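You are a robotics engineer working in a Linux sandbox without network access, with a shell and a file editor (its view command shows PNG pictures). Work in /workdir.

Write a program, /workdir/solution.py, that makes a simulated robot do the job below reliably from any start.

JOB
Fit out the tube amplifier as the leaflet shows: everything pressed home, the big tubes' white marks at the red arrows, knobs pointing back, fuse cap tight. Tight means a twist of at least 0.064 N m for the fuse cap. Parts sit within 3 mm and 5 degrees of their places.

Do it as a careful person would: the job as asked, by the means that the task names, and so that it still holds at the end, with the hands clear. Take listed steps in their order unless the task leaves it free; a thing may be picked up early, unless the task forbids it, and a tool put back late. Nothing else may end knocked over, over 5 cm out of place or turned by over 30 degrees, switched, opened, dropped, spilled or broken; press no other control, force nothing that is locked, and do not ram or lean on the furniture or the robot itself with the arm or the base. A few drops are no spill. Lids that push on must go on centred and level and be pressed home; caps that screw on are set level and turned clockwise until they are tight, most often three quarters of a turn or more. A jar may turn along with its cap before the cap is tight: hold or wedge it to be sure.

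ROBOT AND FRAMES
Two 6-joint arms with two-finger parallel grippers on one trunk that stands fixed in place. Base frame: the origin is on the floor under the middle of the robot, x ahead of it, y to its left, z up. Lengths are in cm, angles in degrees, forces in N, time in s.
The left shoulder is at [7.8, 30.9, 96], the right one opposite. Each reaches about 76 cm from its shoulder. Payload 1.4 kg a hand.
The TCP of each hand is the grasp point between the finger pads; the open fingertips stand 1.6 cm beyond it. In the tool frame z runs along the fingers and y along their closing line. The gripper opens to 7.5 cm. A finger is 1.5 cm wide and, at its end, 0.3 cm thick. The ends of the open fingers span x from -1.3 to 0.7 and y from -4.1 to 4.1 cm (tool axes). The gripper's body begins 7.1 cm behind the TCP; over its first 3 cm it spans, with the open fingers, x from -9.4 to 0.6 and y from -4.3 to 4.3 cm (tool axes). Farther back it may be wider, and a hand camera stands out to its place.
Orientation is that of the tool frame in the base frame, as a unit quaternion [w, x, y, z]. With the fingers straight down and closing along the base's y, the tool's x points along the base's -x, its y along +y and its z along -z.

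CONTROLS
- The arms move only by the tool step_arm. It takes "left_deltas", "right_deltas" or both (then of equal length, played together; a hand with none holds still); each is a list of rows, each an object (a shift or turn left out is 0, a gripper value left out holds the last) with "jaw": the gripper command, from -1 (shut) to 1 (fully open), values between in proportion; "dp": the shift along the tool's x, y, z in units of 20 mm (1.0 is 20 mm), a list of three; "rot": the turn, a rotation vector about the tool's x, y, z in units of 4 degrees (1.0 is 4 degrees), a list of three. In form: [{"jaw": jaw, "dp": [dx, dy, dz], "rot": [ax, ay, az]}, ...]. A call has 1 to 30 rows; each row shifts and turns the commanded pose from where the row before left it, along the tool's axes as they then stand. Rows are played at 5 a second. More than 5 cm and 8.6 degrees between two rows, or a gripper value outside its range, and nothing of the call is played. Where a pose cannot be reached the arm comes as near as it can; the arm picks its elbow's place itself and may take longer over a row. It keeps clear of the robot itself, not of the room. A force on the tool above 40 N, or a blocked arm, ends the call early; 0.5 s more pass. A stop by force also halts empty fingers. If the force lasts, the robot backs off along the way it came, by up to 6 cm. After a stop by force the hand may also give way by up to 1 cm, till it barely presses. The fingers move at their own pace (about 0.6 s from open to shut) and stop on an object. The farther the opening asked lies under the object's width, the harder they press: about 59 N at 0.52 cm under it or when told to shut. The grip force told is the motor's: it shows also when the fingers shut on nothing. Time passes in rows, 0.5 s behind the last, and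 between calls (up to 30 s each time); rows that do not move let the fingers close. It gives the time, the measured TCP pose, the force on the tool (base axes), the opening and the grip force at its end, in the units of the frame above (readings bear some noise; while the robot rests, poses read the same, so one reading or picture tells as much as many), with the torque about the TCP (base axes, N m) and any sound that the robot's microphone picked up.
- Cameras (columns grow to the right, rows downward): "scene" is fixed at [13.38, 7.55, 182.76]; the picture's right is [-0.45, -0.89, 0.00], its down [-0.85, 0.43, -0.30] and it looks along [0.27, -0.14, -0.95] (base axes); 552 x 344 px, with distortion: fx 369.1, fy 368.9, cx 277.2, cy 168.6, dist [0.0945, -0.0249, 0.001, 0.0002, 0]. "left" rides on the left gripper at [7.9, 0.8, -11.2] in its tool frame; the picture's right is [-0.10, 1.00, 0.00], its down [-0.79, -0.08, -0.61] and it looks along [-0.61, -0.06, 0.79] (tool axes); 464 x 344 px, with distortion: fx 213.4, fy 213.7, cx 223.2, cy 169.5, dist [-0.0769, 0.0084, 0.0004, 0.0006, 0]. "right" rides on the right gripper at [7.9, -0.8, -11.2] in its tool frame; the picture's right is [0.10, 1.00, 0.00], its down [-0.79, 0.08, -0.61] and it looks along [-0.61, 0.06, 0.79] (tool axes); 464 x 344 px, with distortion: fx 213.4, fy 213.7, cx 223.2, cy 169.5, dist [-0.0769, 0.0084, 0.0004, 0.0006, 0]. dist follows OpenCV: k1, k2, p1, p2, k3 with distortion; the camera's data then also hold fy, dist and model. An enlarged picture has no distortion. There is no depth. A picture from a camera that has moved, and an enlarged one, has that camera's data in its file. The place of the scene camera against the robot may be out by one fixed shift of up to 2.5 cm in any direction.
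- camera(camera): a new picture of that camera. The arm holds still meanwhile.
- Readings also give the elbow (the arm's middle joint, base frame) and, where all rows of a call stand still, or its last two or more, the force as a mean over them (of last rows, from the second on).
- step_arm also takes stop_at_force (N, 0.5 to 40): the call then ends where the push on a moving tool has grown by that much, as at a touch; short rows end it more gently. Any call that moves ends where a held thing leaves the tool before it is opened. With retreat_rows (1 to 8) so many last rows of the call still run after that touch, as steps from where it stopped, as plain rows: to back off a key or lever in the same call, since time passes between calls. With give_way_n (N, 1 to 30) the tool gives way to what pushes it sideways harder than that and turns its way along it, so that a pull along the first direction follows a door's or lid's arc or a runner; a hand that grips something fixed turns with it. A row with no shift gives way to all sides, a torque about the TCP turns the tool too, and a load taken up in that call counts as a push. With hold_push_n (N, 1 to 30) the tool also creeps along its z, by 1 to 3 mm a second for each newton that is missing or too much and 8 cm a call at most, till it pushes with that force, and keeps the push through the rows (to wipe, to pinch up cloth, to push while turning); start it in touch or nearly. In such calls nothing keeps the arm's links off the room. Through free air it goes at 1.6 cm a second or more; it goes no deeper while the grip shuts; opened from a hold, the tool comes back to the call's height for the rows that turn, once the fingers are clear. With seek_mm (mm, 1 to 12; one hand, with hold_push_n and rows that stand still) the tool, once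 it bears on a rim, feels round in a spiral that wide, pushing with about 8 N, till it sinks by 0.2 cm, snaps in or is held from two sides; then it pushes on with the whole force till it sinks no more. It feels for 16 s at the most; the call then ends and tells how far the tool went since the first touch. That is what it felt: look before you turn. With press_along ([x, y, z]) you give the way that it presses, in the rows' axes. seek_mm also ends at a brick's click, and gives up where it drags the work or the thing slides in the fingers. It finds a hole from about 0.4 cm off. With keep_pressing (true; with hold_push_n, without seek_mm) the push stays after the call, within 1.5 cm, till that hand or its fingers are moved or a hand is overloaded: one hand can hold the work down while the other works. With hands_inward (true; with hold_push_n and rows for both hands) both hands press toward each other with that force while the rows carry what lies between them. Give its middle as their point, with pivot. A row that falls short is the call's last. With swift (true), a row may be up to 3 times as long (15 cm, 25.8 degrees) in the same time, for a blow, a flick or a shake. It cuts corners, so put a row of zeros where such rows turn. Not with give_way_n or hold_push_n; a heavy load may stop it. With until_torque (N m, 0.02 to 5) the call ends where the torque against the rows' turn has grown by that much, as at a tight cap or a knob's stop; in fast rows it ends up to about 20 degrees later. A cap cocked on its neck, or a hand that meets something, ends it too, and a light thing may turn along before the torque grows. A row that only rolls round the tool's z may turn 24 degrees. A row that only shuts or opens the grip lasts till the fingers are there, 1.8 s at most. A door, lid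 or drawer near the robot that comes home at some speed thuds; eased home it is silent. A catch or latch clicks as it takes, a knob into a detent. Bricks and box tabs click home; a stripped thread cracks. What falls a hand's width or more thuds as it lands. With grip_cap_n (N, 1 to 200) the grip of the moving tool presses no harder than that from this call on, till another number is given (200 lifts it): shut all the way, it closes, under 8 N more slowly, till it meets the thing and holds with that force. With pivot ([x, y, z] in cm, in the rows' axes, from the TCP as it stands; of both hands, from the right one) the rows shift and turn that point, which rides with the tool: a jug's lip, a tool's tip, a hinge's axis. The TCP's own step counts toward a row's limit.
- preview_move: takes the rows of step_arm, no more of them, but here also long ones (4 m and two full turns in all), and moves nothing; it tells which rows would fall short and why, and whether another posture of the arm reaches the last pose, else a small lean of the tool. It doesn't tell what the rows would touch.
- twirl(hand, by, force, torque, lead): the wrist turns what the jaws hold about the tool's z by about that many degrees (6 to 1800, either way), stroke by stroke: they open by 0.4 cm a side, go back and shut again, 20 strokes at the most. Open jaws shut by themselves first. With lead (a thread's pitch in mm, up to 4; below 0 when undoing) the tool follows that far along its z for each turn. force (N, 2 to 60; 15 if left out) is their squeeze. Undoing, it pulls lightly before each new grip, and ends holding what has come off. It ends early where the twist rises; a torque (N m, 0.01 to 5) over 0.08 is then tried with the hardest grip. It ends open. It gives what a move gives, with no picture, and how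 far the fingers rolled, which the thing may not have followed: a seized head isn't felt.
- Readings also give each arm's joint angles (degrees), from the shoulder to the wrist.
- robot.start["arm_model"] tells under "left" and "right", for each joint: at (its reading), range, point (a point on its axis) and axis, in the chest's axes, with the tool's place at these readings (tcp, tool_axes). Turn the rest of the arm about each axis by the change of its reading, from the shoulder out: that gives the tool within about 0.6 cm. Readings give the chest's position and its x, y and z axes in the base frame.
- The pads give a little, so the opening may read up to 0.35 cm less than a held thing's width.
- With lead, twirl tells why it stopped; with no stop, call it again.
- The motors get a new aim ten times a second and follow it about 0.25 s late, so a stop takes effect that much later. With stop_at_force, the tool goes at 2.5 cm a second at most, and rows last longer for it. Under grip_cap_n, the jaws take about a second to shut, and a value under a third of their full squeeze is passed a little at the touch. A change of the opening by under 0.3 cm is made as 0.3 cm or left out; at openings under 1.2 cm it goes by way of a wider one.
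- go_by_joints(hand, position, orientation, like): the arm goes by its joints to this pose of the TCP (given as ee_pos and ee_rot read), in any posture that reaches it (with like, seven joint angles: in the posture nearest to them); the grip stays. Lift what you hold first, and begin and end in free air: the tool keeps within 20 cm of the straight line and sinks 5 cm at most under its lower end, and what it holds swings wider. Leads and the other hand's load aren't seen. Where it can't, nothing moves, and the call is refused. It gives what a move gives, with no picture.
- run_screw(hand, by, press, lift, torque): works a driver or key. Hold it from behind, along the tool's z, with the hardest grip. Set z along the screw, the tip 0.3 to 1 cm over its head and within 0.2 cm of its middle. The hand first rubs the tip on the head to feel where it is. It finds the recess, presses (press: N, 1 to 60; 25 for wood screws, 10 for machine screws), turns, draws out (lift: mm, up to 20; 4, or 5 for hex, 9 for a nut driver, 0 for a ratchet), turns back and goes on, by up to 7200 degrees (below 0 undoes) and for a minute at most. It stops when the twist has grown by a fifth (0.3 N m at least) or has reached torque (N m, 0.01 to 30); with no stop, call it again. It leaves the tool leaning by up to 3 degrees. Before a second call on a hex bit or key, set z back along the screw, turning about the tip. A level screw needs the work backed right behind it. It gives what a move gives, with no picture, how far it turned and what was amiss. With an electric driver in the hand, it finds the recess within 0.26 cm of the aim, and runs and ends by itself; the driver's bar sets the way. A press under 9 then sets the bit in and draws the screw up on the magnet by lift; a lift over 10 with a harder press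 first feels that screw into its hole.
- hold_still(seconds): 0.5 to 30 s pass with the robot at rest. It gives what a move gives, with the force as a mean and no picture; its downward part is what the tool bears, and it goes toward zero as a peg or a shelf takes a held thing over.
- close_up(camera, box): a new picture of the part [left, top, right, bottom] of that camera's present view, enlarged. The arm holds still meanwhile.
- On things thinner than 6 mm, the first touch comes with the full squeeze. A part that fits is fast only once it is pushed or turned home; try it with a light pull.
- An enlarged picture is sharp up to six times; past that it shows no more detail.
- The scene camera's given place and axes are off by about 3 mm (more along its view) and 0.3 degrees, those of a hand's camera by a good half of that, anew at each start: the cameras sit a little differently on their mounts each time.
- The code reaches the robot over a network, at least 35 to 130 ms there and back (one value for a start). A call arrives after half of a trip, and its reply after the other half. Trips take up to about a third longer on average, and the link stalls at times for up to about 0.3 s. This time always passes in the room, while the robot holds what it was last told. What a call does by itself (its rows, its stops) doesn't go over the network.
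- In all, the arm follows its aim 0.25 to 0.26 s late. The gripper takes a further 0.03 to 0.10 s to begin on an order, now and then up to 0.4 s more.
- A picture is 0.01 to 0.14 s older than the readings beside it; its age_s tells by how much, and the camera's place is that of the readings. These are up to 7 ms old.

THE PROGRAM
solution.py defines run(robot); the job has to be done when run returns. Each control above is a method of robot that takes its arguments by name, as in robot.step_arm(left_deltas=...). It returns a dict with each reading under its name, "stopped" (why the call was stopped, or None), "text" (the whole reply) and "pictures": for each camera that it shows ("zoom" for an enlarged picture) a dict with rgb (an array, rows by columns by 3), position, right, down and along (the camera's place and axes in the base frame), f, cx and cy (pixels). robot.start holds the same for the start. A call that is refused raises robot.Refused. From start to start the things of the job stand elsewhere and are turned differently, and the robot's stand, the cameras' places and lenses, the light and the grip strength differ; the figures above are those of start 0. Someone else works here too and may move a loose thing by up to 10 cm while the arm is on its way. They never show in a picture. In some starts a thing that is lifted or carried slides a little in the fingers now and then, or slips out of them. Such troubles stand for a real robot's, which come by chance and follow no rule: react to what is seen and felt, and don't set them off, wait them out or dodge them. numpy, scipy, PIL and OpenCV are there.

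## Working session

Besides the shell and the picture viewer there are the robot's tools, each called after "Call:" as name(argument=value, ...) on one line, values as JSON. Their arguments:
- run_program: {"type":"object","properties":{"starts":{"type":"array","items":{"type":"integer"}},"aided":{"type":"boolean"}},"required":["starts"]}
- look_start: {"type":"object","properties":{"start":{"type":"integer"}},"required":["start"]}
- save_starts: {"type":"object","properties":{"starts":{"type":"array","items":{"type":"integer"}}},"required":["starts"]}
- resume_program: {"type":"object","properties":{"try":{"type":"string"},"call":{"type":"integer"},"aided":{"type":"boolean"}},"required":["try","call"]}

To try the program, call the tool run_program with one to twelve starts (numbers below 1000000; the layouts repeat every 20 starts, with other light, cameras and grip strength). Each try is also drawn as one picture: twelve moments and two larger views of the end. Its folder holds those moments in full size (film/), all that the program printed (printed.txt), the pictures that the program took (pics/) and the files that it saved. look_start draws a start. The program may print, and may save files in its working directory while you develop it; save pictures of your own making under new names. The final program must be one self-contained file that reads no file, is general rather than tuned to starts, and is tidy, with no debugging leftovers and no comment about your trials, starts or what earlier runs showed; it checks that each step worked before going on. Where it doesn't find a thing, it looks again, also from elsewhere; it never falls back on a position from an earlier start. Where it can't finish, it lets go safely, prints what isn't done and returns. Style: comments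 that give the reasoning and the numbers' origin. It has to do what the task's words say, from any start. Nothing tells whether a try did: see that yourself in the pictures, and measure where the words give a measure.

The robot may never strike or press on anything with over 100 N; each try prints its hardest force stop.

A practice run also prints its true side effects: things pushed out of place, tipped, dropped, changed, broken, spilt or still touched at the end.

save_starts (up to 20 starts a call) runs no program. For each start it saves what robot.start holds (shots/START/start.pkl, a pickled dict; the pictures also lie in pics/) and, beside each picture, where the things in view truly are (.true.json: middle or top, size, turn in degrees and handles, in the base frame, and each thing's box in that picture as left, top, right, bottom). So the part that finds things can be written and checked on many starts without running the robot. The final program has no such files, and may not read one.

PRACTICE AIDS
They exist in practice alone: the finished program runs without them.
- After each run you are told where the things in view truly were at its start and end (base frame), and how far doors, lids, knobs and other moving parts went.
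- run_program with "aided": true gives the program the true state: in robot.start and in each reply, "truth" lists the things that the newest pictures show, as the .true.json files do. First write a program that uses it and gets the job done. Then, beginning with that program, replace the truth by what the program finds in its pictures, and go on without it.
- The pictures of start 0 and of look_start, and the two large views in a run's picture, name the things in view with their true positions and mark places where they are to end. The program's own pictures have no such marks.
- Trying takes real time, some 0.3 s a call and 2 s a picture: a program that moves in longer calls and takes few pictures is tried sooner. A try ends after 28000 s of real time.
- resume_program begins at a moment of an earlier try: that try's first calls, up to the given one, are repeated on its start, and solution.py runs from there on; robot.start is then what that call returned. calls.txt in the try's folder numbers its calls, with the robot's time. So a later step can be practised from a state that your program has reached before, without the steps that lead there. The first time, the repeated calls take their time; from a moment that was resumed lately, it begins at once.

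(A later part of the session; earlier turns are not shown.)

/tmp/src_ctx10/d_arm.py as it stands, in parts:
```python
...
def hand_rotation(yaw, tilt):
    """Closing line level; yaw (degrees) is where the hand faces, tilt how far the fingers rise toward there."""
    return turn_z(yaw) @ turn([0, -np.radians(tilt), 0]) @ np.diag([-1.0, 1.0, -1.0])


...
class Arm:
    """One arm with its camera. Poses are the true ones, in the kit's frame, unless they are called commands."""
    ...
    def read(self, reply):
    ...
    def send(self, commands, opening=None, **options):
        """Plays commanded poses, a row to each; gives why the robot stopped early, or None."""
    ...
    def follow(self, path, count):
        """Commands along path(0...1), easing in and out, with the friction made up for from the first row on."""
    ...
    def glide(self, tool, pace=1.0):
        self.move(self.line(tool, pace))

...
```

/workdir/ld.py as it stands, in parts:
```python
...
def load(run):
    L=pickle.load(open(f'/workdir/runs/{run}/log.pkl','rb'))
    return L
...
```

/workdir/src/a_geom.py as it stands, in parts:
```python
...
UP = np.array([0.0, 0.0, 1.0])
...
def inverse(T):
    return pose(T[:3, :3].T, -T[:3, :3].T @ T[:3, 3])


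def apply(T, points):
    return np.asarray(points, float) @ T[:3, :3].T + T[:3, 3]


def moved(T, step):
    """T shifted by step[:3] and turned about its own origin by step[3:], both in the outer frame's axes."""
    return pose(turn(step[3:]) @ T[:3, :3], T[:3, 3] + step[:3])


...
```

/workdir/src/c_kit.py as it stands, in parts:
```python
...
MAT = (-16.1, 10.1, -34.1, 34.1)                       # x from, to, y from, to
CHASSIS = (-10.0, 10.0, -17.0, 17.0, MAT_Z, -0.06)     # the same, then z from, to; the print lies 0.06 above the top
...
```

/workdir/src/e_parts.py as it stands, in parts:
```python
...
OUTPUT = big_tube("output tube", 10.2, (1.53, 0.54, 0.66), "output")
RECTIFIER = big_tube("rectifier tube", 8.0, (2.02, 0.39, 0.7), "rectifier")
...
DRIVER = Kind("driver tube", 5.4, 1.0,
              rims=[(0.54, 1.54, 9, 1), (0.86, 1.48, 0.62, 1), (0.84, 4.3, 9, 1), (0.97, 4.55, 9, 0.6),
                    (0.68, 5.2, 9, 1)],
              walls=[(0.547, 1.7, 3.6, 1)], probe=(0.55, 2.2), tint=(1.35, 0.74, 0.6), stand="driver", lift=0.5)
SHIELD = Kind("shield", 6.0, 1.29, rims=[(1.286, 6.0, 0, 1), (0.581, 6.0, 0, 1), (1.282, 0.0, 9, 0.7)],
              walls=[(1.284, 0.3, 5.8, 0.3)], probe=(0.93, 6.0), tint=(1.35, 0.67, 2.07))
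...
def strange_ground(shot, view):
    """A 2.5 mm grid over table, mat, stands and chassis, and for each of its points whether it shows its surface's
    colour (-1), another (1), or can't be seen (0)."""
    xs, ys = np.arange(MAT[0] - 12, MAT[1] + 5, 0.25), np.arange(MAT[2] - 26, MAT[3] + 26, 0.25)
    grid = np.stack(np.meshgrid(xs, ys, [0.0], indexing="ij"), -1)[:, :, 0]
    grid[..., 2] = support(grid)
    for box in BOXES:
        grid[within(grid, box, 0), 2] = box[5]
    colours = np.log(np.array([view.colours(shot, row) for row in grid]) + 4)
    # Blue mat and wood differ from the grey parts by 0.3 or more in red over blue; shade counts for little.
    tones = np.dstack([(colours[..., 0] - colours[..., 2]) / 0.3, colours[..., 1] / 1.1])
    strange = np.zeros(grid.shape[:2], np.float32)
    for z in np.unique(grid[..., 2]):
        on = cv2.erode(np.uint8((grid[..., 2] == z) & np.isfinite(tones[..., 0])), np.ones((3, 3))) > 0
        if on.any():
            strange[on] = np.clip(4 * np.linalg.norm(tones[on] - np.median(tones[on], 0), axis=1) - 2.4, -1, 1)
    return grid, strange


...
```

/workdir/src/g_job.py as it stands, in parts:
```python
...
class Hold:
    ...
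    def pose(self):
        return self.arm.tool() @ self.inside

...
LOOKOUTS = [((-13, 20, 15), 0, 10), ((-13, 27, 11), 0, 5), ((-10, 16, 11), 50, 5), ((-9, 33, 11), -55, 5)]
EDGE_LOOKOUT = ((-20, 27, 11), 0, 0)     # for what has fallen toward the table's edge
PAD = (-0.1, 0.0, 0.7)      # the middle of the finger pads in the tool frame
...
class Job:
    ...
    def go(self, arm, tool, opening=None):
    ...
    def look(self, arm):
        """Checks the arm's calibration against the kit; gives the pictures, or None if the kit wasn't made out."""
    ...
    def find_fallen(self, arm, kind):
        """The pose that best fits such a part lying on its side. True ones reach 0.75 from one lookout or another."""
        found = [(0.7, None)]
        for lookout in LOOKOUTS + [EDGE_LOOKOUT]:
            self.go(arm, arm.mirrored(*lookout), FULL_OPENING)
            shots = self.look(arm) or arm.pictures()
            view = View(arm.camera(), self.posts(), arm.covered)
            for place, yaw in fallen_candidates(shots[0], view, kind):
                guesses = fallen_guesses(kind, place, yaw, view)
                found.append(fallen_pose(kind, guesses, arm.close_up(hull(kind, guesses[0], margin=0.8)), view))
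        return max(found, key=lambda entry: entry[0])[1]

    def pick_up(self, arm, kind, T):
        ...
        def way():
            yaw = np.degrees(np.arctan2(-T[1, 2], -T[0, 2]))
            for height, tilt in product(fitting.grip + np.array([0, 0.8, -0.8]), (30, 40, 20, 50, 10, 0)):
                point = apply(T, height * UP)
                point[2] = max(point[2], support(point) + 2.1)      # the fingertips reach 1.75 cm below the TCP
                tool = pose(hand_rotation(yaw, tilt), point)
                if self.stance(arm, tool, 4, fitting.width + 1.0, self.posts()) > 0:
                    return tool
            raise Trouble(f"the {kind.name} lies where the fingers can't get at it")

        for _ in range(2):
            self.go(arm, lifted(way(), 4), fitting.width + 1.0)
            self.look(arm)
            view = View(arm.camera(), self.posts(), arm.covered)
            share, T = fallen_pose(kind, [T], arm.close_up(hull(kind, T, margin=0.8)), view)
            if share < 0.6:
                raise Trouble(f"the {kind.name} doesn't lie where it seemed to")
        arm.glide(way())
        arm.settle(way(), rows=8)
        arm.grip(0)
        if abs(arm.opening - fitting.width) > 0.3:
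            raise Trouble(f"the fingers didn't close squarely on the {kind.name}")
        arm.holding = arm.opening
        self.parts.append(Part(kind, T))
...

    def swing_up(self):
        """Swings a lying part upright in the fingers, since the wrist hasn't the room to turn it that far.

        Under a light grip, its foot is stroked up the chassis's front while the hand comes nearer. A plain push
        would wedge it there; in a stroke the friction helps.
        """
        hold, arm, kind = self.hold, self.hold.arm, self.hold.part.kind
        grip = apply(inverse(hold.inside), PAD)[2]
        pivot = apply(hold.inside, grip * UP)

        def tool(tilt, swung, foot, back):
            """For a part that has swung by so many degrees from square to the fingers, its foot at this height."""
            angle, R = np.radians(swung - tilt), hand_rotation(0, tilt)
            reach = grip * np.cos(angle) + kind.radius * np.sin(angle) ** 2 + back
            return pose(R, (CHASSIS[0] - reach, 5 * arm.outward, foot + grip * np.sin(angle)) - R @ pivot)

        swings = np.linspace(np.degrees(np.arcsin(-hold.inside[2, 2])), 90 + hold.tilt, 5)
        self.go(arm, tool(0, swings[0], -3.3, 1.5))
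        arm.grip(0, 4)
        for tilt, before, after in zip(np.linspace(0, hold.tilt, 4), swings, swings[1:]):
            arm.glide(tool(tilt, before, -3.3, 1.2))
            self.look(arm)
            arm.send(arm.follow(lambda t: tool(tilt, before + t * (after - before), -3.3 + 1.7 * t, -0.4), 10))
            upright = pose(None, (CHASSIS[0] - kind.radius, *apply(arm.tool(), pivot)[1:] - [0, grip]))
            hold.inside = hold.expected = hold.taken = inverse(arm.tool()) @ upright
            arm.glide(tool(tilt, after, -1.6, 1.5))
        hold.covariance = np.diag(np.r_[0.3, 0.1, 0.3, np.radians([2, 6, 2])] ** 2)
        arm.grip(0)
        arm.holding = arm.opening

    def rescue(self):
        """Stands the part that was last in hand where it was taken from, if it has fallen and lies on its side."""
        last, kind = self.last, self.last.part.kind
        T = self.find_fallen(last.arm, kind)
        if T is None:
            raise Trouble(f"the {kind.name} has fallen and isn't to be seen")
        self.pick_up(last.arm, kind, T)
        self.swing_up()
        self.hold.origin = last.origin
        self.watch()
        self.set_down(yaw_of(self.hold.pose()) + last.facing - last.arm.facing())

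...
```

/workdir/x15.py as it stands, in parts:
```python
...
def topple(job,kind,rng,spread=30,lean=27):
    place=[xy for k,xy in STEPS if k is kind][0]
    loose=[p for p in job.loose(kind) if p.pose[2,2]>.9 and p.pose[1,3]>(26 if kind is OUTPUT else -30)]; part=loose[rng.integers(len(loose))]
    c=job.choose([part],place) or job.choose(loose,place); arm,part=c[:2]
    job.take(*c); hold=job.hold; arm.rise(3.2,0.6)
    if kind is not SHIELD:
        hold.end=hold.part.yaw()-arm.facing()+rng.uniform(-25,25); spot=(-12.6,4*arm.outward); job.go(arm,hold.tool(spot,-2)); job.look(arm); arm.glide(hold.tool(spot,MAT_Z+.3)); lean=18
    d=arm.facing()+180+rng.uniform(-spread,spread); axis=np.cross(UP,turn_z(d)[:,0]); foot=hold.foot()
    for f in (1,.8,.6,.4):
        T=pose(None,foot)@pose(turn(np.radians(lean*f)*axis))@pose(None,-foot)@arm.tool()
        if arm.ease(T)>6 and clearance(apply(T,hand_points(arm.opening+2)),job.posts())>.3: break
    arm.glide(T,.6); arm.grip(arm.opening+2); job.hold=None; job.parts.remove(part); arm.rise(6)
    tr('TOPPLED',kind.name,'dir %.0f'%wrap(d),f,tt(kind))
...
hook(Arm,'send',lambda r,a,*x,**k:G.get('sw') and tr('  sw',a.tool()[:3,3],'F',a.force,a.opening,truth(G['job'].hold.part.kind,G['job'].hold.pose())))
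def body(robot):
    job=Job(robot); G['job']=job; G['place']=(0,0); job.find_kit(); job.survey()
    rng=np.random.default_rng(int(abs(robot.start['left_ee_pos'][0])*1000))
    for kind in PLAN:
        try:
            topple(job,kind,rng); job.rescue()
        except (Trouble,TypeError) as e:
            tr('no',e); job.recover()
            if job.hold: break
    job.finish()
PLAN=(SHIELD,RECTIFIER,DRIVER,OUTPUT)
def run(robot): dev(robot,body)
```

View /workdir/v/a.png

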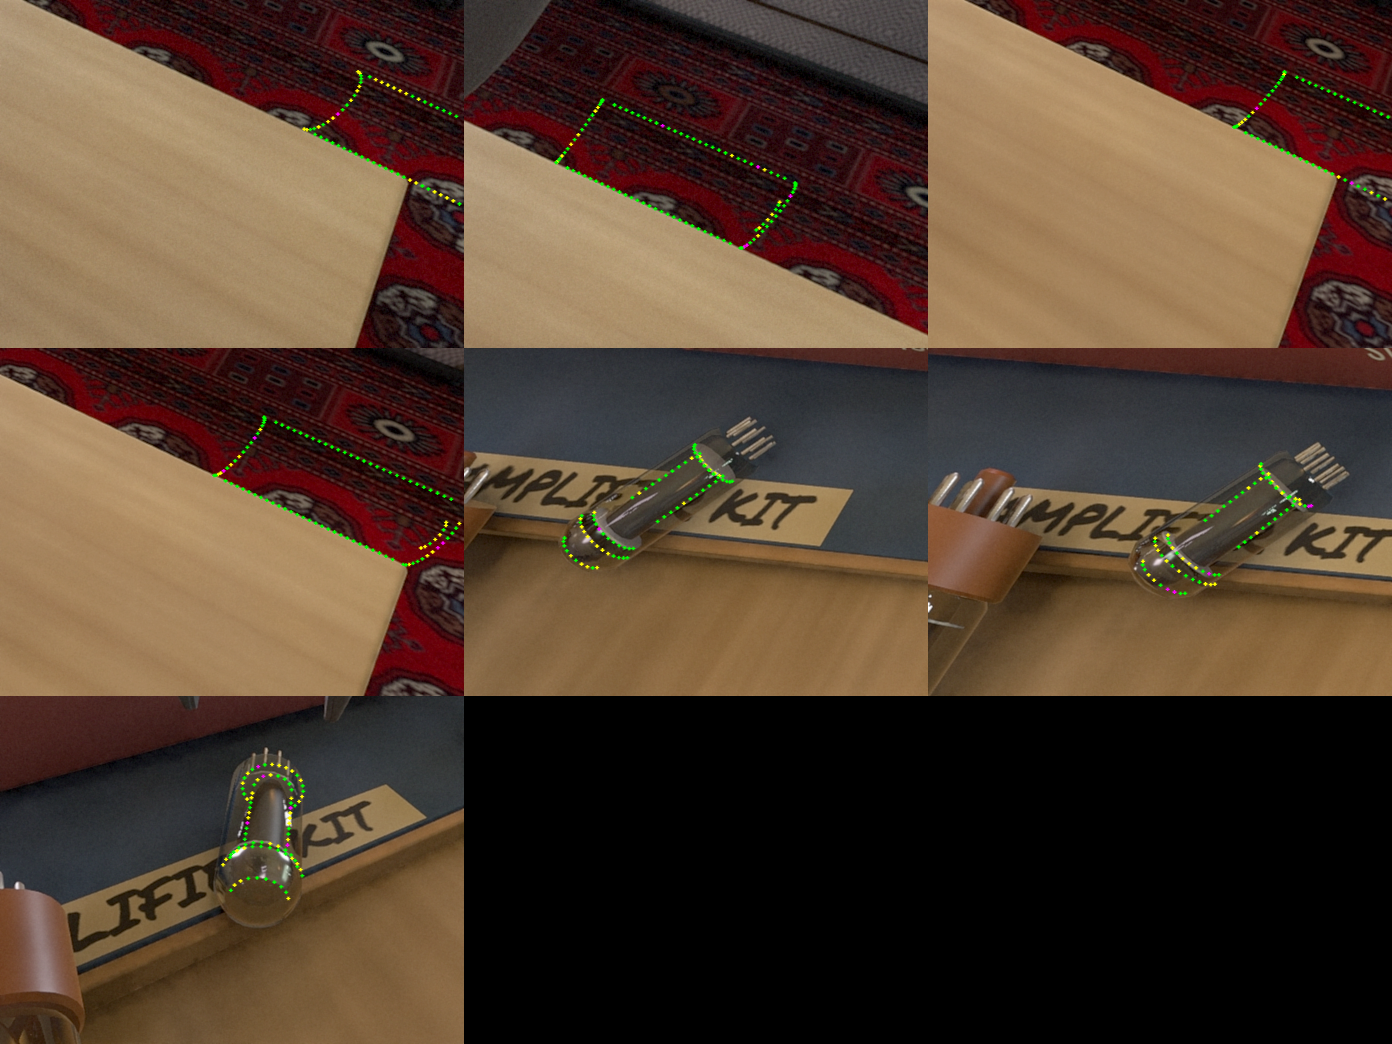

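```bash
cd /workdir; python3 - <<'E'
s=open('src/g_job.py').read()
a=s.index("    def swing_up(self):"); b=s.index("    def rescue")
s=s[:a]+'''    def swing_up(self):
        """Swings a lying part upright in the fingers, since the wrist hasn't the room to turn it that far.

        Under a light grip its foot is leant on the chassis's front, and the hand goes over it in an arc until the
        part lies flat on that wall. Aiming 1.5 cm too far makes the soft arm push with about 3 N.
        """
        hold, arm, kind = self.hold, self.hold.arm, self.hold.part.kind
        grip = apply(inverse(hold.inside), PAD)[2]
        pivot, first = apply(hold.inside, grip * UP), np.arcsin(-hold.inside[2, 2])

        def tool(t):
            slope = np.interp(t, [0.15, 0.65], [first, np.pi / 2])
            R = hand_rotation(0, np.interp(t, [0.4, 0.65, 1], [0, 15, hold.tilt]))
            reach = grip * np.cos(slope) + kind.radius * np.sin(slope) ** 2
            x = CHASSIS[0] - reach + np.interp(t, [0, 0.15, 0.65], [-1.5, 0.4, 1.5])
            return pose(R, (x, 5 * arm.outward, min(grip * np.sin(slope) - 3.3, 0.8)) - R @ pivot)

        self.go(arm, tool(0))
        self.look(arm)
        arm.grip(0, 2)
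        arm.send(arm.follow(tool, 40))
        upright = pose(None, (CHASSIS[0] - kind.radius, *apply(arm.tool(), pivot)[1:] - [0, grip]))
        hold.inside = hold.expected = hold.taken = inverse(arm.tool()) @ upright
        hold.covariance = np.diag(np.r_[0.3, 0.1, 0.3, np.radians([2, 6, 2])] ** 2)
        arm.grip(0)
        arm.holding = arm.opening
        arm.glide(moved(arm.tool(), np.array([-1.5, 0, 1, 0, 0, 0])), 0.5)

'''+s[b:]
s=s.replace("(30, 40, 20, 50, 10, 0)","(50, 40, 30, 20)")
s=s.replace("if share < 0.6:","if share < 0.5:")
s=s.replace("for lookout in LOOKOUTS + [EDGE_LOOKOUT]:","for lookout in LOOKOUTS + EDGE_LOOKOUTS:")
s=s.replace("EDGE_LOOKOUT = ((-20, 27, 11), 0, 0) ","EDGE_LOOKOUTS = [((-20, 27, 11), 0, 0), ((-20, 7, 11), 0, 0)] ")
open('src/g_job.py','w').write(s)
s=open('src/e_parts.py').read()
s=s.replace("np.arange(MAT[0] - 12, MAT[1] + 5, 0.25), np.arange(MAT[2] - 26, MAT[3] + 26, 0.25)","np.arange(MAT[0] - 11, MAT[1] + 5, 0.25), np.arange(MAT[2] - 15, MAT[3] + 15, 0.25)")
open('src/e_parts.py','w').write(s)
s=open('x15.py').read()
s=s.replace("def body(robot):",'''_fo=Arm.follow
def _f(a,path,count):
    c=_fo(a,path,count)
    if G.get('sw') and count==40:
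        for i,j in ((0,12),(12,18),(18,24),(24,30)): a.send(c[i:j])
        return c[30:]
    return c
Arm.follow=_f
def body(robot):''')
s=s.replace("(26 if kind is OUTPUT else -30)]","(26 if kind is OUTPUT else -30) and not(kind is SHIELD and p.pose[1,3]>-24)]")
s=s.replace("            if job.hold: break\n","            if job.hold: return\n")
s=s.replace("PLAN=(SHIELD,RECTIFIER,DRIVER,OUTPUT)","PLAN=(SHIELD,DRIVER,RECTIFIER,OUTPUT)")
open('x15.py','w').write(s)
E
./build.sh x15.py; python3 - <<'E'
import json
d=json.load(open('/workdir/shots/0/pics/000_scene.true.json')) if __import__('os').path.exists('/workdir/shots/0/pics/000_scene.true.json') else None
print([ (t['name'],t.get('centre'),t.get('size')) for t in (d if isinstance(d,list) else d.get('things',[])) if 'tube' not in t['name'] and 'knob' not in t['name']] if d else None)
E
```

```text
[('fuse cap', [60.0, 24.0, 76.6], [2.1, 2.1, 2.4])]
```

Call:
run_program(starts=[64,65], aided=true)

```text
start 64: the program ran to its end; ended at 254 s after 230 calls; force stops 0; side effects: ta driver is still touched; picture: runs/051_start64/film.png
truly, at the start (base frame, cm): rectifier tube middle [53.0, 30.0, 79.6], turned -55.0 degrees; output tube middle [45.5, 22.5, 80.7], turned -140.0 degrees; output tube middle [45.5, 30.0, 80.7], turned -70.0 degrees; driver tube middle [59.5, -21.5, 78.6], turned -90.0 degrees; driver tube middle [59.5, -26.7, 78.6], turned -90.0 degrees; driver tube middle [59.5, -31.9, 78.6], turned -90.0 degrees; tube shield middle [52.0, -21.1, 78.4], turned -90.0 degrees; tube shield middle [52.0, -26.7, 78.4], turned -90.0 degrees; tube shield middle [52.0, -32.3, 78.4], turned -90.0 degrees; fuse cap middle [60.0, 24.0, 76.6], turned -90.0 degrees; pointer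 knob middle [43.7, -12.8, 76.4], turned -65.0 degrees; pointer knob middle [43.7, -18.6, 76.4], turned -130.0 degrees; pointer knob middle [43.7, -24.4, 76.4], turned -25.0 degrees; pointer knob middle [43.7, -30.2, 76.4], turned -105.0 degrees
truly, at the end (base frame, cm): cartridge fuse middle [53.5, 21.5, 77.0], turned -90.0 degrees; rectifier tube middle [53.0, 30.0, 79.6], turned -55.0 degrees; output tube middle [45.5, 22.5, 80.7], turned -140.0 degrees; output tube middle [45.5, 30.0, 80.7], turned -70.0 degrees; driver tube middle [58.6, -21.1, 85.7], turned 120.0 degrees; driver tube middle [59.5, -26.7, 78.6], turned -90.0 degrees; driver tube middle [59.5, -31.9, 78.6], turned -90.0 degrees; tube shield middle [52.0, -21.1, 78.4], turned -90.0 degrees; tube shield middle [52.0, -26.8, 78.4], turned -60.0 degrees; tube shield middle [52.0, -32.3, 78.4], turned -90.0 degrees; fuse cap middle [60.0, 24.0, 76.6], turned -90.0 degrees; pointer knob middle [43.7, -24.4, 76.4], turned -25.0 degrees; pointer knob middle [43.7, -30.2, 76.4], turned -105.0 degrees; amplifier chassis middle [58.0, 0.0, 81.2], turned -90.0 degrees; amplifier kit board middle [55.0, 0.0, 75.7], turned -90.0 degrees; amplifier leaflet middle [84.8, -10.3, 87.8], turned -91.0 degrees

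start 65: the program ran to its end; ended at 390 s after 349 calls; force stops 0; side effects: ta rectifier on the floor; ta output is still touched; picture: runs/051_start65/film.png
truly, at the start (base frame, cm): cartridge fuse middle [53.5, 21.5, 77.0], turned -90.0 degrees; rectifier tube middle [53.0, 30.0, 79.6], turned -55.0 degrees; output tube middle [45.5, 22.5, 80.7], turned -140.0 degrees; output tube middle [45.5, 30.0, 80.7], turned -70.0 degrees; driver tube middle [59.5, -21.5, 78.6], turned -90.0 degrees; driver tube middle [59.5, -26.7, 78.6], turned -90.0 degrees; driver tube middle [59.5, -31.9, 78.6], turned -90.0 degrees; tube shield middle [52.0, -21.1, 78.4], turned -90.0 degrees; tube shield middle [52.0, -26.7, 78.4], turned -90.0 degrees; tube shield middle [52.0, -32.3, 78.4], turned -90.0 degrees; fuse cap middle [60.0, 24.0, 76.6], turned -90.0 degrees; pointer knob middle [43.7, -12.8, 76.4], turned -65.0 degrees; pointer knob middle [43.7, -18.6, 76.4], turned -130.0 degrees; pointer knob middle [43.7, -24.4, 76.4], turned -25.0 degrees; pointer knob middle [43.7, -30.2, 76.4], turned -105.0 degrees; amplifier kit board middle [55.0, 0.0, 75.7], turned -90.0 degrees
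truly, at the end (base frame, cm): cartridge fuse middle [53.5, 21.5, 77.0], turned -90.0 degrees; rectifier tube middle [39.0, 7.6, 2.1], turned -107.0 degrees; output tube middle [45.5, 22.5, 80.7], turned -140.0 degrees; output tube middle [41.8, 5.8, 81.9], turned 3.0 degrees; driver tube middle [30.9, -32.5, 75.5], turned -112.0 degrees; driver tube middle [59.5, -26.7, 78.6], turned -90.0 degrees; driver tube middle [59.5, -31.9, 78.6], turned -90.0 degrees; tube shield middle [52.0, -21.1, 78.4], turned -90.0 degrees; tube shield middle [51.9, -26.6, 78.4], turned -87.0 degrees; tube shield middle [52.0, -32.3, 78.4], turned -90.0 degrees; fuse cap middle [60.0, 24.0, 76.6], turned -90.0 degrees; pointer knob middle [43.7, -12.8, 76.4], turned -65.0 degrees; pointer knob middle [43.7, -18.6, 76.4], turned -130.0 degrees; pointer knob middle [43.7, -24.4, 76.4], turned -25.0 degrees; pointer knob middle [43.7, -30.2, 76.4], turned -105.0 degrees; amplifier kit board middle [55.0, 0.0, 75.7], turned -90.0 degrees
```

```bash
cd /workdir; for s in 64 65; do grep -v -E "inspect|survey|look True| fallen|choose|RECOVER|TROUBLE|taken" runs/051_start$s/trace.txt | cut -c1-140; done
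```

```text
  63.7 TOPPLED shield dir 155 1 [((-6.0, -21.1, -2.0), -90.0, 0), ((-9.8, -24.9, -3.7), -116.0, 90), ((-6.0, -32.3, -2.0), -90.0, 0)]
 107.7 picked 2.38 c [ -9.87 -24.87   0.17] top-yaw 154 tilt 90 err [ 0.03  0.03 -0.07] tyaw -115.0 tilt 90
 114.5   sw [-14.02  -5.19   0.75] F [0.1 0.3 0.3] 2.38 err [ 0.12 -0.05  0.11] tyaw -67.0 tilt 40
 116.7   sw [-14.32  -5.07   0.13] F [ 1.   0.7 -0.3] 2.48 err [-0.08  0.06 -0.01] tyaw -67.0 tilt 40
 119.8   sw [-12.98  -5.06   0.32] F [-4.9 -2.   0.2] 2.48 err [-0.18  0.17 -0.03] tyaw -66.0 tilt 38
 121.6   sw [-12.47  -5.12   0.81] F [-0.6  1.3 -0.1] 2.48 err [0.12 0.11 0.06] tyaw -63.0 tilt 30
 123.4   sw [-11.05  -5.12   1.09] F [0.2 1.9 1.1] 2.48 err [0.7  0.13 0.29] tyaw -60.0 tilt 3
 125.4   sw [-11.31  -5.09   0.82] F [0.1 1.9 0.5] 2.48 err [0.86 0.26 0.55] tyaw -60.0 tilt 5
 128.2   sw [-11.41  -5.27   0.44] F [-0.9  0.7 -0.8] 2.44 err [1.07 0.08 0.61] tyaw -59.0 tilt 7
 129.2   sw [-11.42  -5.29   0.41] F [-0.4  2.1 -0.5] 2.38 err [0.3  0.05 0.29] tyaw -59.0 tilt 7
 131.0   sw [-12.78  -5.28   1.38] F [ 0.9  0.3 -0.8] 2.38 err [0.05 0.26 0.26] tyaw -59.0 tilt 7
 131.0 swung 2.38 c [-12.65  -5.24  -0.1 ] top-yaw 152 tilt 0 err [0.05 0.26 0.26] tyaw -59.0 tilt 7
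 131.0 watch sh 0.90/115   [1.5] - [-12.39  -5.52  -3.33] y0.1 t7.1 err [-0.06  0.02  0.01] tyaw -59.0 tilt 7 | raw [ 0.03 -0.   -0.02 -0.05
 137.6 watch sh 0.89/111   [1.5] - [ -6.14 -26.06  -2.24] y-0.5 t0.3 err [-0.05  0.03  0.02] tyaw -60.0 tilt 0 | raw [ 0.03 -0.   -0.02 -0.0
 143.1  aim [ -6.07 -26.73  -5.  ] F [-2.   0.   1.5]
 146.6 RESCUED [((-6.0, -21.1, -2.0), -90.0, 0), ((-6.0, -26.8, -2.0), -60.0, 0), ((-6.0, -32.3, -2.0), -90.0, 0)]
 180.5 TOPPLED driver tube dir 172 1 [((-23.4, -23.6, -4.9), 71.0, 90), ((1.5, -26.7, -1.8), -90.0, 0), ((1.5, -31.9, -1.8), -90.0, 0)]
 222.0 picked 1.91 c [-23.17 -23.63  -0.95] top-yaw 161 tilt 89 err [ 0.23 -0.03 -0.09] tyaw 71.0 tilt 90
 227.0   sw [-13.83  -5.05  -0.5 ] F [-2.7 -0.8 -0.3] 1.91 err [ 0.21 -0.21 -0.16] tyaw 134.0 tilt 50
 229.2   sw [-14.    -4.83  -0.58] F [-1.8 -1.6 -0.5] 1.95 err [-0.05  0.   -0.13] tyaw 134.0 tilt 50
 232.3   sw [-12.12  -4.98   0.06] F [-3.8 -1.5 -0.5] 1.95 err [-0.01  0.14 -0.09] tyaw 135.0 tilt 48
 234.1   sw [-11.94  -5.11   0.42] F [-0.7  0.9  0.5] 1.95 err [ 0.14  0.1  -0.02] tyaw 137.0 tilt 47
 235.9   sw [-12.2   -5.32   0.2 ] F [-0.8  2.2  0.2] 1.95 err [ 0.25 -0.12 -0.08] tyaw 133.0 tilt 56
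 237.7   sw [-12.65  -5.4   -0.41] F [-1.8  1.7 -0.3] 1.95 err [ 0.35 -0.08 -0.05] tyaw 121.0 tilt 69
 240.5   sw [-12.88  -5.4   -0.94] F [-2.2  1.5 -1.4] 1.95 err [ 0.37 -0.09 -0.01] tyaw 109.0 tilt 80
 241.5   sw [-12.88  -5.41  -0.97] F [-2.3  0.5 -1.8] 1.91 err [ 1.7  -0.11 -0.09] tyaw 108.0 tilt 80
 243.3   sw [-14.15  -5.4    0.13] F [ 0.8  0.5 -0.8] 1.91 err [ 1.44  0.2  -0.2 ] tyaw 107.0 tilt 80
 243.3 swung 1.91 c [-12.26  -5.5   -1.36] top-yaw 180 tilt 1 err [ 1.44  0.2  -0.2 ] tyaw 107.0 tilt 80
 243.3 watch sh 0.58/49 [None, 0.58]  [4.3] - [-11.87  -5.48  -5.  ] y0.2 t10.5 err [ 1.34  0.18 -1.18] tyaw 107.0 tilt 80 | raw [ 0.14  0.0
 249.5 no the driver tube can't be made out in the fingers
 252.1  aim [  1.49 -21.1   -0.76] F [-2.  -0.4  0.2]
 253.7 END calls 230 pics 155 cpu 61
  65.6 TOPPLED shield dir 167 1 [((-6.0, -21.1, -2.0), -90.0, 0), ((-10.1, -25.7, -3.7), -104.0, 90), ((-6.0, -32.3, -2.0), -90.0, 0)]
 109.1 picked 2.42 c [-10.08 -25.57   0.45] top-yaw 166 tilt 90 err [-0.08  0.13  0.01] tyaw -104.0 tilt 90
 116.0   sw [-13.96  -4.98   0.63] F [-0.1  0.3  1.3] 2.42 err [0.07 0.03 0.11] tyaw -79.0 tilt 41
 118.2   sw [-14.23  -5.05   0.27] F [-1.5 -0.4  0.3] 2.52 err [-0.11  0.05  0.05] tyaw -79.0 tilt 40
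 121.3   sw [-12.9   -5.11   0.35] F [-4.2 -0.5 -0.4] 2.52 err [-0.03  0.1   0.03] tyaw -78.0 tilt 38
 123.1   sw [-12.43  -5.11   0.9 ] F [2.9 3.3 0.4] 2.52 err [0.13 0.1  0.18] tyaw -77.0 tilt 30
 124.9   sw [-10.97  -5.24   1.21] F [-0.3  1.7  2.3] 2.5 err [0.83 0.08 0.53] tyaw -81.0 tilt 5
 126.7   sw [-11.22  -5.25   0.81] F [-0.2  0.7  0.5] 2.47 err [1.1  0.06 0.74] tyaw -85.0 tilt 8
 129.5   sw [-11.4   -5.28   0.49] F [-1.   0.3 -0.5] 2.47 err [1.13 0.03 0.96] tyaw -87.0 tilt 10
 130.6   sw [-11.41  -5.3    0.44] F [-0.7  0.8 -0.9] 2.39 err [0.41 0.11 0.65] tyaw -87.0 tilt 10
 132.4   sw [-12.61  -5.31   1.51] F [ 2.1 -0.4 -0.3] 2.39 err [0.32 0.3  0.62] tyaw -87.0 tilt 10
 132.4 swung 2.39 c [-12.48  -5.3    0.06] top-yaw -151 tilt 1 err [0.32 0.3  0.62] tyaw -87.0 tilt 10
 132.4 watch sh 0.91/121   [2.1] - [-12.3   -5.5   -3.48] y-0.1 t9.8 err [-0.    0.12  0.04] tyaw -87.0 tilt 10 | raw [ 0.05  0.   -0.03 -0.
 139.0 watch sh 0.95/121   [2.2] - [ -5.77 -26.33  -2.  ] y-0.4 t0.4 err [0.01 0.06 0.06] tyaw -87.0 tilt 0 | raw [ 0.04  0.   -0.04 -0.04 -
 144.8  aim [ -6.1  -26.63  -4.89] F [-1.6  0.4  0.7]
 148.2 RESCUED [((-6.0, -21.1, -2.0), -90.0, 0), ((-6.1, -26.6, -2.0), -87.0, 0), ((-6.0, -32.3, -2.0), -90.0, 0)]
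 183.8 TOPPLED driver tube dir 178 1 [((-27.1, -32.5, -4.9), -112.0, 91), ((1.5, -26.7, -1.8), -90.0, 0), ((1.5, -31.9, -1.8), -90.0, 0)]
 251.3 !! 222 None thud 
 251.3 TOPPLED rectifier tube dir -148 1 [((-19.0, 7.6, -78.3), -107.0, 92)]
 317.8 TOPPLED output tube dir -167 1 [((-12.5, 22.5, 0.3), -140.0, 0), ((-18.8, 2.9, -3.7), -93.0, 99)]
 363.0 picked 2.89 c [-19.18   2.98   0.3 ] top-yaw -161 tilt 99 err [-0.08 -0.32  0.16] yaw -77.0 tilt 99
 367.2   sw [-15.85   4.96  -0.27] F [-1.8  0.3  0.8] 2.86 err [-0.11 -0.3   0.19] yaw -92.8 tilt 50
 369.5   sw [-15.88   5.07  -0.5 ] F [-2.   0.8 -0.1] 2.96 err [-0.24 -0.2   0.26] yaw -93.0 tilt 49
 372.5   sw [-14.     5.27  -0.36] F [-3.8  1.8 -0.3] 2.96 err [-0.16 -0.2   0.3 ] yaw -93.4 tilt 49
 374.9   sw [-13.69   5.37   0.41] F [ 1.4 -2.1 -0.8] 2.96 err [-0.04 -0.2   0.28] yaw -93.5 tilt 44
 376.7   sw [-13.82   5.6    0.1 ] F [-1.5 -2.2  0.4] 2.96 err [-0.05 -0.06  0.21] yaw -94.2 tilt 49
 378.5   sw [-14.2    5.64  -0.77] F [-2.4 -1.4 -0.3] 2.99 err [-0.03 -0.12  0.16] yaw -96.5 tilt 61
 381.3   sw [-14.45   5.72  -1.59] F [-4.3 -1.3 -0.3] 2.99 err [-0.04 -0.13  0.06] yaw -101.1 tilt 71
 382.3   sw [-14.45   5.73  -1.6 ] F [-3.5 -1.  -1. ] 2.91 err [ 3.25 -0.17  0.92] yaw 88.0 tilt 71
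 384.1   sw [-15.81   5.62  -0.55] F [ 1.1  0.8 -0.6] 2.91 err [ 2.99 -0.38  0.97] yaw 85.8 tilt 71
 384.1 swung 2.91 c [-13.01   5.32   0.61] top-yaw 80 tilt 0 err [ 2.99 -0.38  0.97] yaw 85.8 tilt 71
 384.1 no the output tube can't be made out in the fingers
 387.9  aim [-13.15   5.47  -4.7 ] F [ 0.4  0.3 -0.4]
 389.5 END calls 349 pics 235 cpu 94
```

```bash
cd /workdir; cp -r src /tmp/src_shieldok; python3 - <<'E'
s=open('src/g_job.py').read()
a=s.index("        def tool(t):\n            slope"); b=s.index("        self.go(arm, tool(0))")
s=s[:a]+'''        def tool(t):
            slope = np.interp(t, [0.25, 0.7], [first, np.pi / 2])
            R = hand_rotation(0, np.interp(t, [0.5, 0.7, 1], [0, 15, hold.tilt]))
            reach = grip * np.cos(slope) + kind.radius * np.sin(slope) ** 2
            x = CHASSIS[0] - reach + np.interp(t, [0, 0.25], [-1.5, 1.8])
            z = np.interp(t, [0.25, 0.5, 0.7], [grip * np.sin(first) - 3.6, grip - 2.3, 0.8])
            return pose(R, (x, 5 * arm.outward, z) - R @ pivot)

'''+s[b:]
s=s.replace("arm.grip(0, 2)","arm.grip(0, 1)")
s=s.replace("product(fitting.grip + np.array([0, 0.8, -0.8]), (50, 40, 30, 20))","product(np.array([0.8, 0, -0.8]) + min(fitting.grip + 0.5, kind.length - 2.5), (50, 40, 30, 20))")
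open('src/g_job.py','w').write(s)
s=open('x15.py').read()
s=s.replace("((0,12),(12,18),(18,24),(24,30))","((0,14),(14,17),(17,20),(20,25),(25,30))")
s=s.replace("PLAN=(SHIELD,DRIVER,RECTIFIER,OUTPUT)","PLAN=(OUTPUT,DRIVER,RECTIFIER,SHIELD)")
s=s.replace("spot=(-12.6,4*arm.outward)","spot=(-12.2,4*arm.outward)").replace("lean=18","lean=12; spread=10")
open('x15.py','w').write(s)
E
./build.sh x15.py; python3 - <<'E'
exec(open('/workdir/dv.py').read())
L=load('051_start65')
print([ (k.get('grip_cap_n'),o['left_gripper_force'],o['left_gripper_width']) for n,k,o in L if n=='step_arm' and 365<o['clock']<384])
E
```

```text
[(None, 58.2, 2.86), (2, 6.8, 2.96), (None, 6.6, 2.96), (None, 5.7, 2.96), (None, 5.5, 2.96), (None, 6.2, 2.99), (None, 6.0, 2.99), (200, 54.0, 2.91)]
```

Call:
run_program(starts=[66,67], aided=true)

```text
start 66: the program ran to its end; ended at 505 s after 459 calls; force stops 0; side effects: ta driver is still touched; picture: runs/052_start66/film.png
truly, at the start (base frame, cm): rectifier tube middle [53.0, 30.0, 79.6], turned -55.0 degrees; output tube middle [45.5, 22.5, 80.7], turned -140.0 degrees; output tube middle [45.5, 30.0, 80.7], turned -70.0 degrees; driver tube middle [59.5, -21.5, 78.6], turned -90.0 degrees; driver tube middle [59.5, -26.7, 78.6], turned -90.0 degrees; driver tube middle [59.5, -31.9, 78.6], turned -90.0 degrees; tube shield middle [52.0, -21.1, 78.4], turned -90.0 degrees; tube shield middle [52.0, -26.7, 78.4], turned -90.0 degrees; tube shield middle [52.0, -32.3, 78.4], turned -90.0 degrees; fuse cap middle [60.0, 24.0, 76.6], turned -90.0 degrees; pointer knob middle [43.7, -12.8, 76.4], turned -65.0 degrees; pointer knob middle [43.7, -18.6, 76.4], turned -130.0 degrees; pointer knob middle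 [43.7, -24.4, 76.4], turned -25.0 degrees; pointer knob middle [43.7, -30.2, 76.4], turned -105.0 degrees
truly, at the end (base frame, cm): cartridge fuse middle [53.5, 21.5, 77.0], turned -90.0 degrees; rectifier tube middle [53.1, 30.1, 79.6], turned -59.0 degrees; output tube middle [45.5, 22.5, 80.7], turned -140.0 degrees; output tube middle [45.5, 29.9, 80.7], turned -76.0 degrees; driver tube middle [46.9, -6.4, 78.1], turned -78.0 degrees; driver tube middle [59.5, -26.7, 78.6], turned -90.0 degrees; driver tube middle [59.5, -31.9, 78.6], turned -90.0 degrees; tube shield middle [52.0, -21.1, 78.4], turned -90.0 degrees; tube shield middle [42.9, -6.5, 76.6], turned -86.0 degrees; tube shield middle [52.0, -32.3, 78.4], turned -90.0 degrees; fuse cap middle [60.0, 24.0, 76.6], turned -90.0 degrees; pointer knob middle [43.7, -12.8, 76.4], turned -65.0 degrees; pointer knob middle [43.7, -18.6, 76.4], turned -130.0 degrees; pointer knob middle [43.7, -24.4, 76.4], turned -25.0 degrees; pointer knob middle [43.7, -30.2, 76.4], turned -105.0 degrees; amplifier kit board middle [55.0, 0.0, 75.7], turned -90.0 degrees

start 67: the program ran to its end; ended at 503 s after 428 calls; force stops 0; side effects: none; picture: runs/052_start67/film.png
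truly, at the start (base frame, cm): rectifier tube middle [53.0, 30.0, 79.6], turned -55.0 degrees; output tube middle [45.5, 22.5, 80.7], turned -140.0 degrees; output tube middle [45.5, 30.0, 80.7], turned -70.0 degrees; driver tube middle [59.5, -21.5, 78.6], turned -90.0 degrees; driver tube middle [59.5, -26.7, 78.6], turned -90.0 degrees; driver tube middle [59.5, -31.9, 78.6], turned -90.0 degrees; tube shield middle [52.0, -21.1, 78.4], turned -90.0 degrees; tube shield middle [52.0, -26.7, 78.4], turned -90.0 degrees; tube shield middle [52.0, -32.3, 78.4], turned -90.0 degrees; fuse cap middle [60.0, 24.0, 76.6], turned -90.0 degrees; pointer knob middle [43.7, -12.8, 76.4], turned -65.0 degrees; pointer knob middle [43.7, -18.6, 76.4], turned -130.0 degrees; pointer knob middle [43.7, -24.4, 76.4], turned -25.0 degrees; pointer knob middle [43.7, -30.2, 76.4], turned -105.0 degrees; amplifier kit board middle [55.0, 0.0, 75.7], turned -90.0 degrees; amplifier chassis middle [58.0, 0.0, 81.2], turned -90.0 degrees
truly, at the end (base frame, cm): cartridge fuse middle [53.5, 21.5, 77.0], turned -90.0 degrees; rectifier tube middle [53.1, 29.9, 79.6], turned -59.0 degrees; output tube middle [45.5, 22.5, 80.7], turned -140.0 degrees; output tube middle [45.5, 30.0, 80.7], turned -88.0 degrees; driver tube middle [59.5, -21.5, 78.6], turned -90.0 degrees; driver tube middle [47.0, -5.2, 76.4], turned -180.0 degrees; driver tube middle [59.5, -31.9, 78.6], turned -90.0 degrees; tube shield middle [52.0, -21.1, 78.4], turned -90.0 degrees; tube shield middle [42.1, -5.8, 76.6], turned -89.0 degrees; tube shield middle [52.0, -32.3, 78.4], turned -90.0 degrees; fuse cap middle [60.0, 24.0, 76.6], turned -90.0 degrees; pointer knob middle [43.7, -12.8, 76.4], turned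 -65.0 degrees; pointer knob middle [43.7, -18.6, 76.4], turned -130.0 degrees; pointer knob middle [43.7, -24.4, 76.4], turned -25.0 degrees; pointer knob middle [43.7, -30.2, 76.4], turned -105.0 degrees
```

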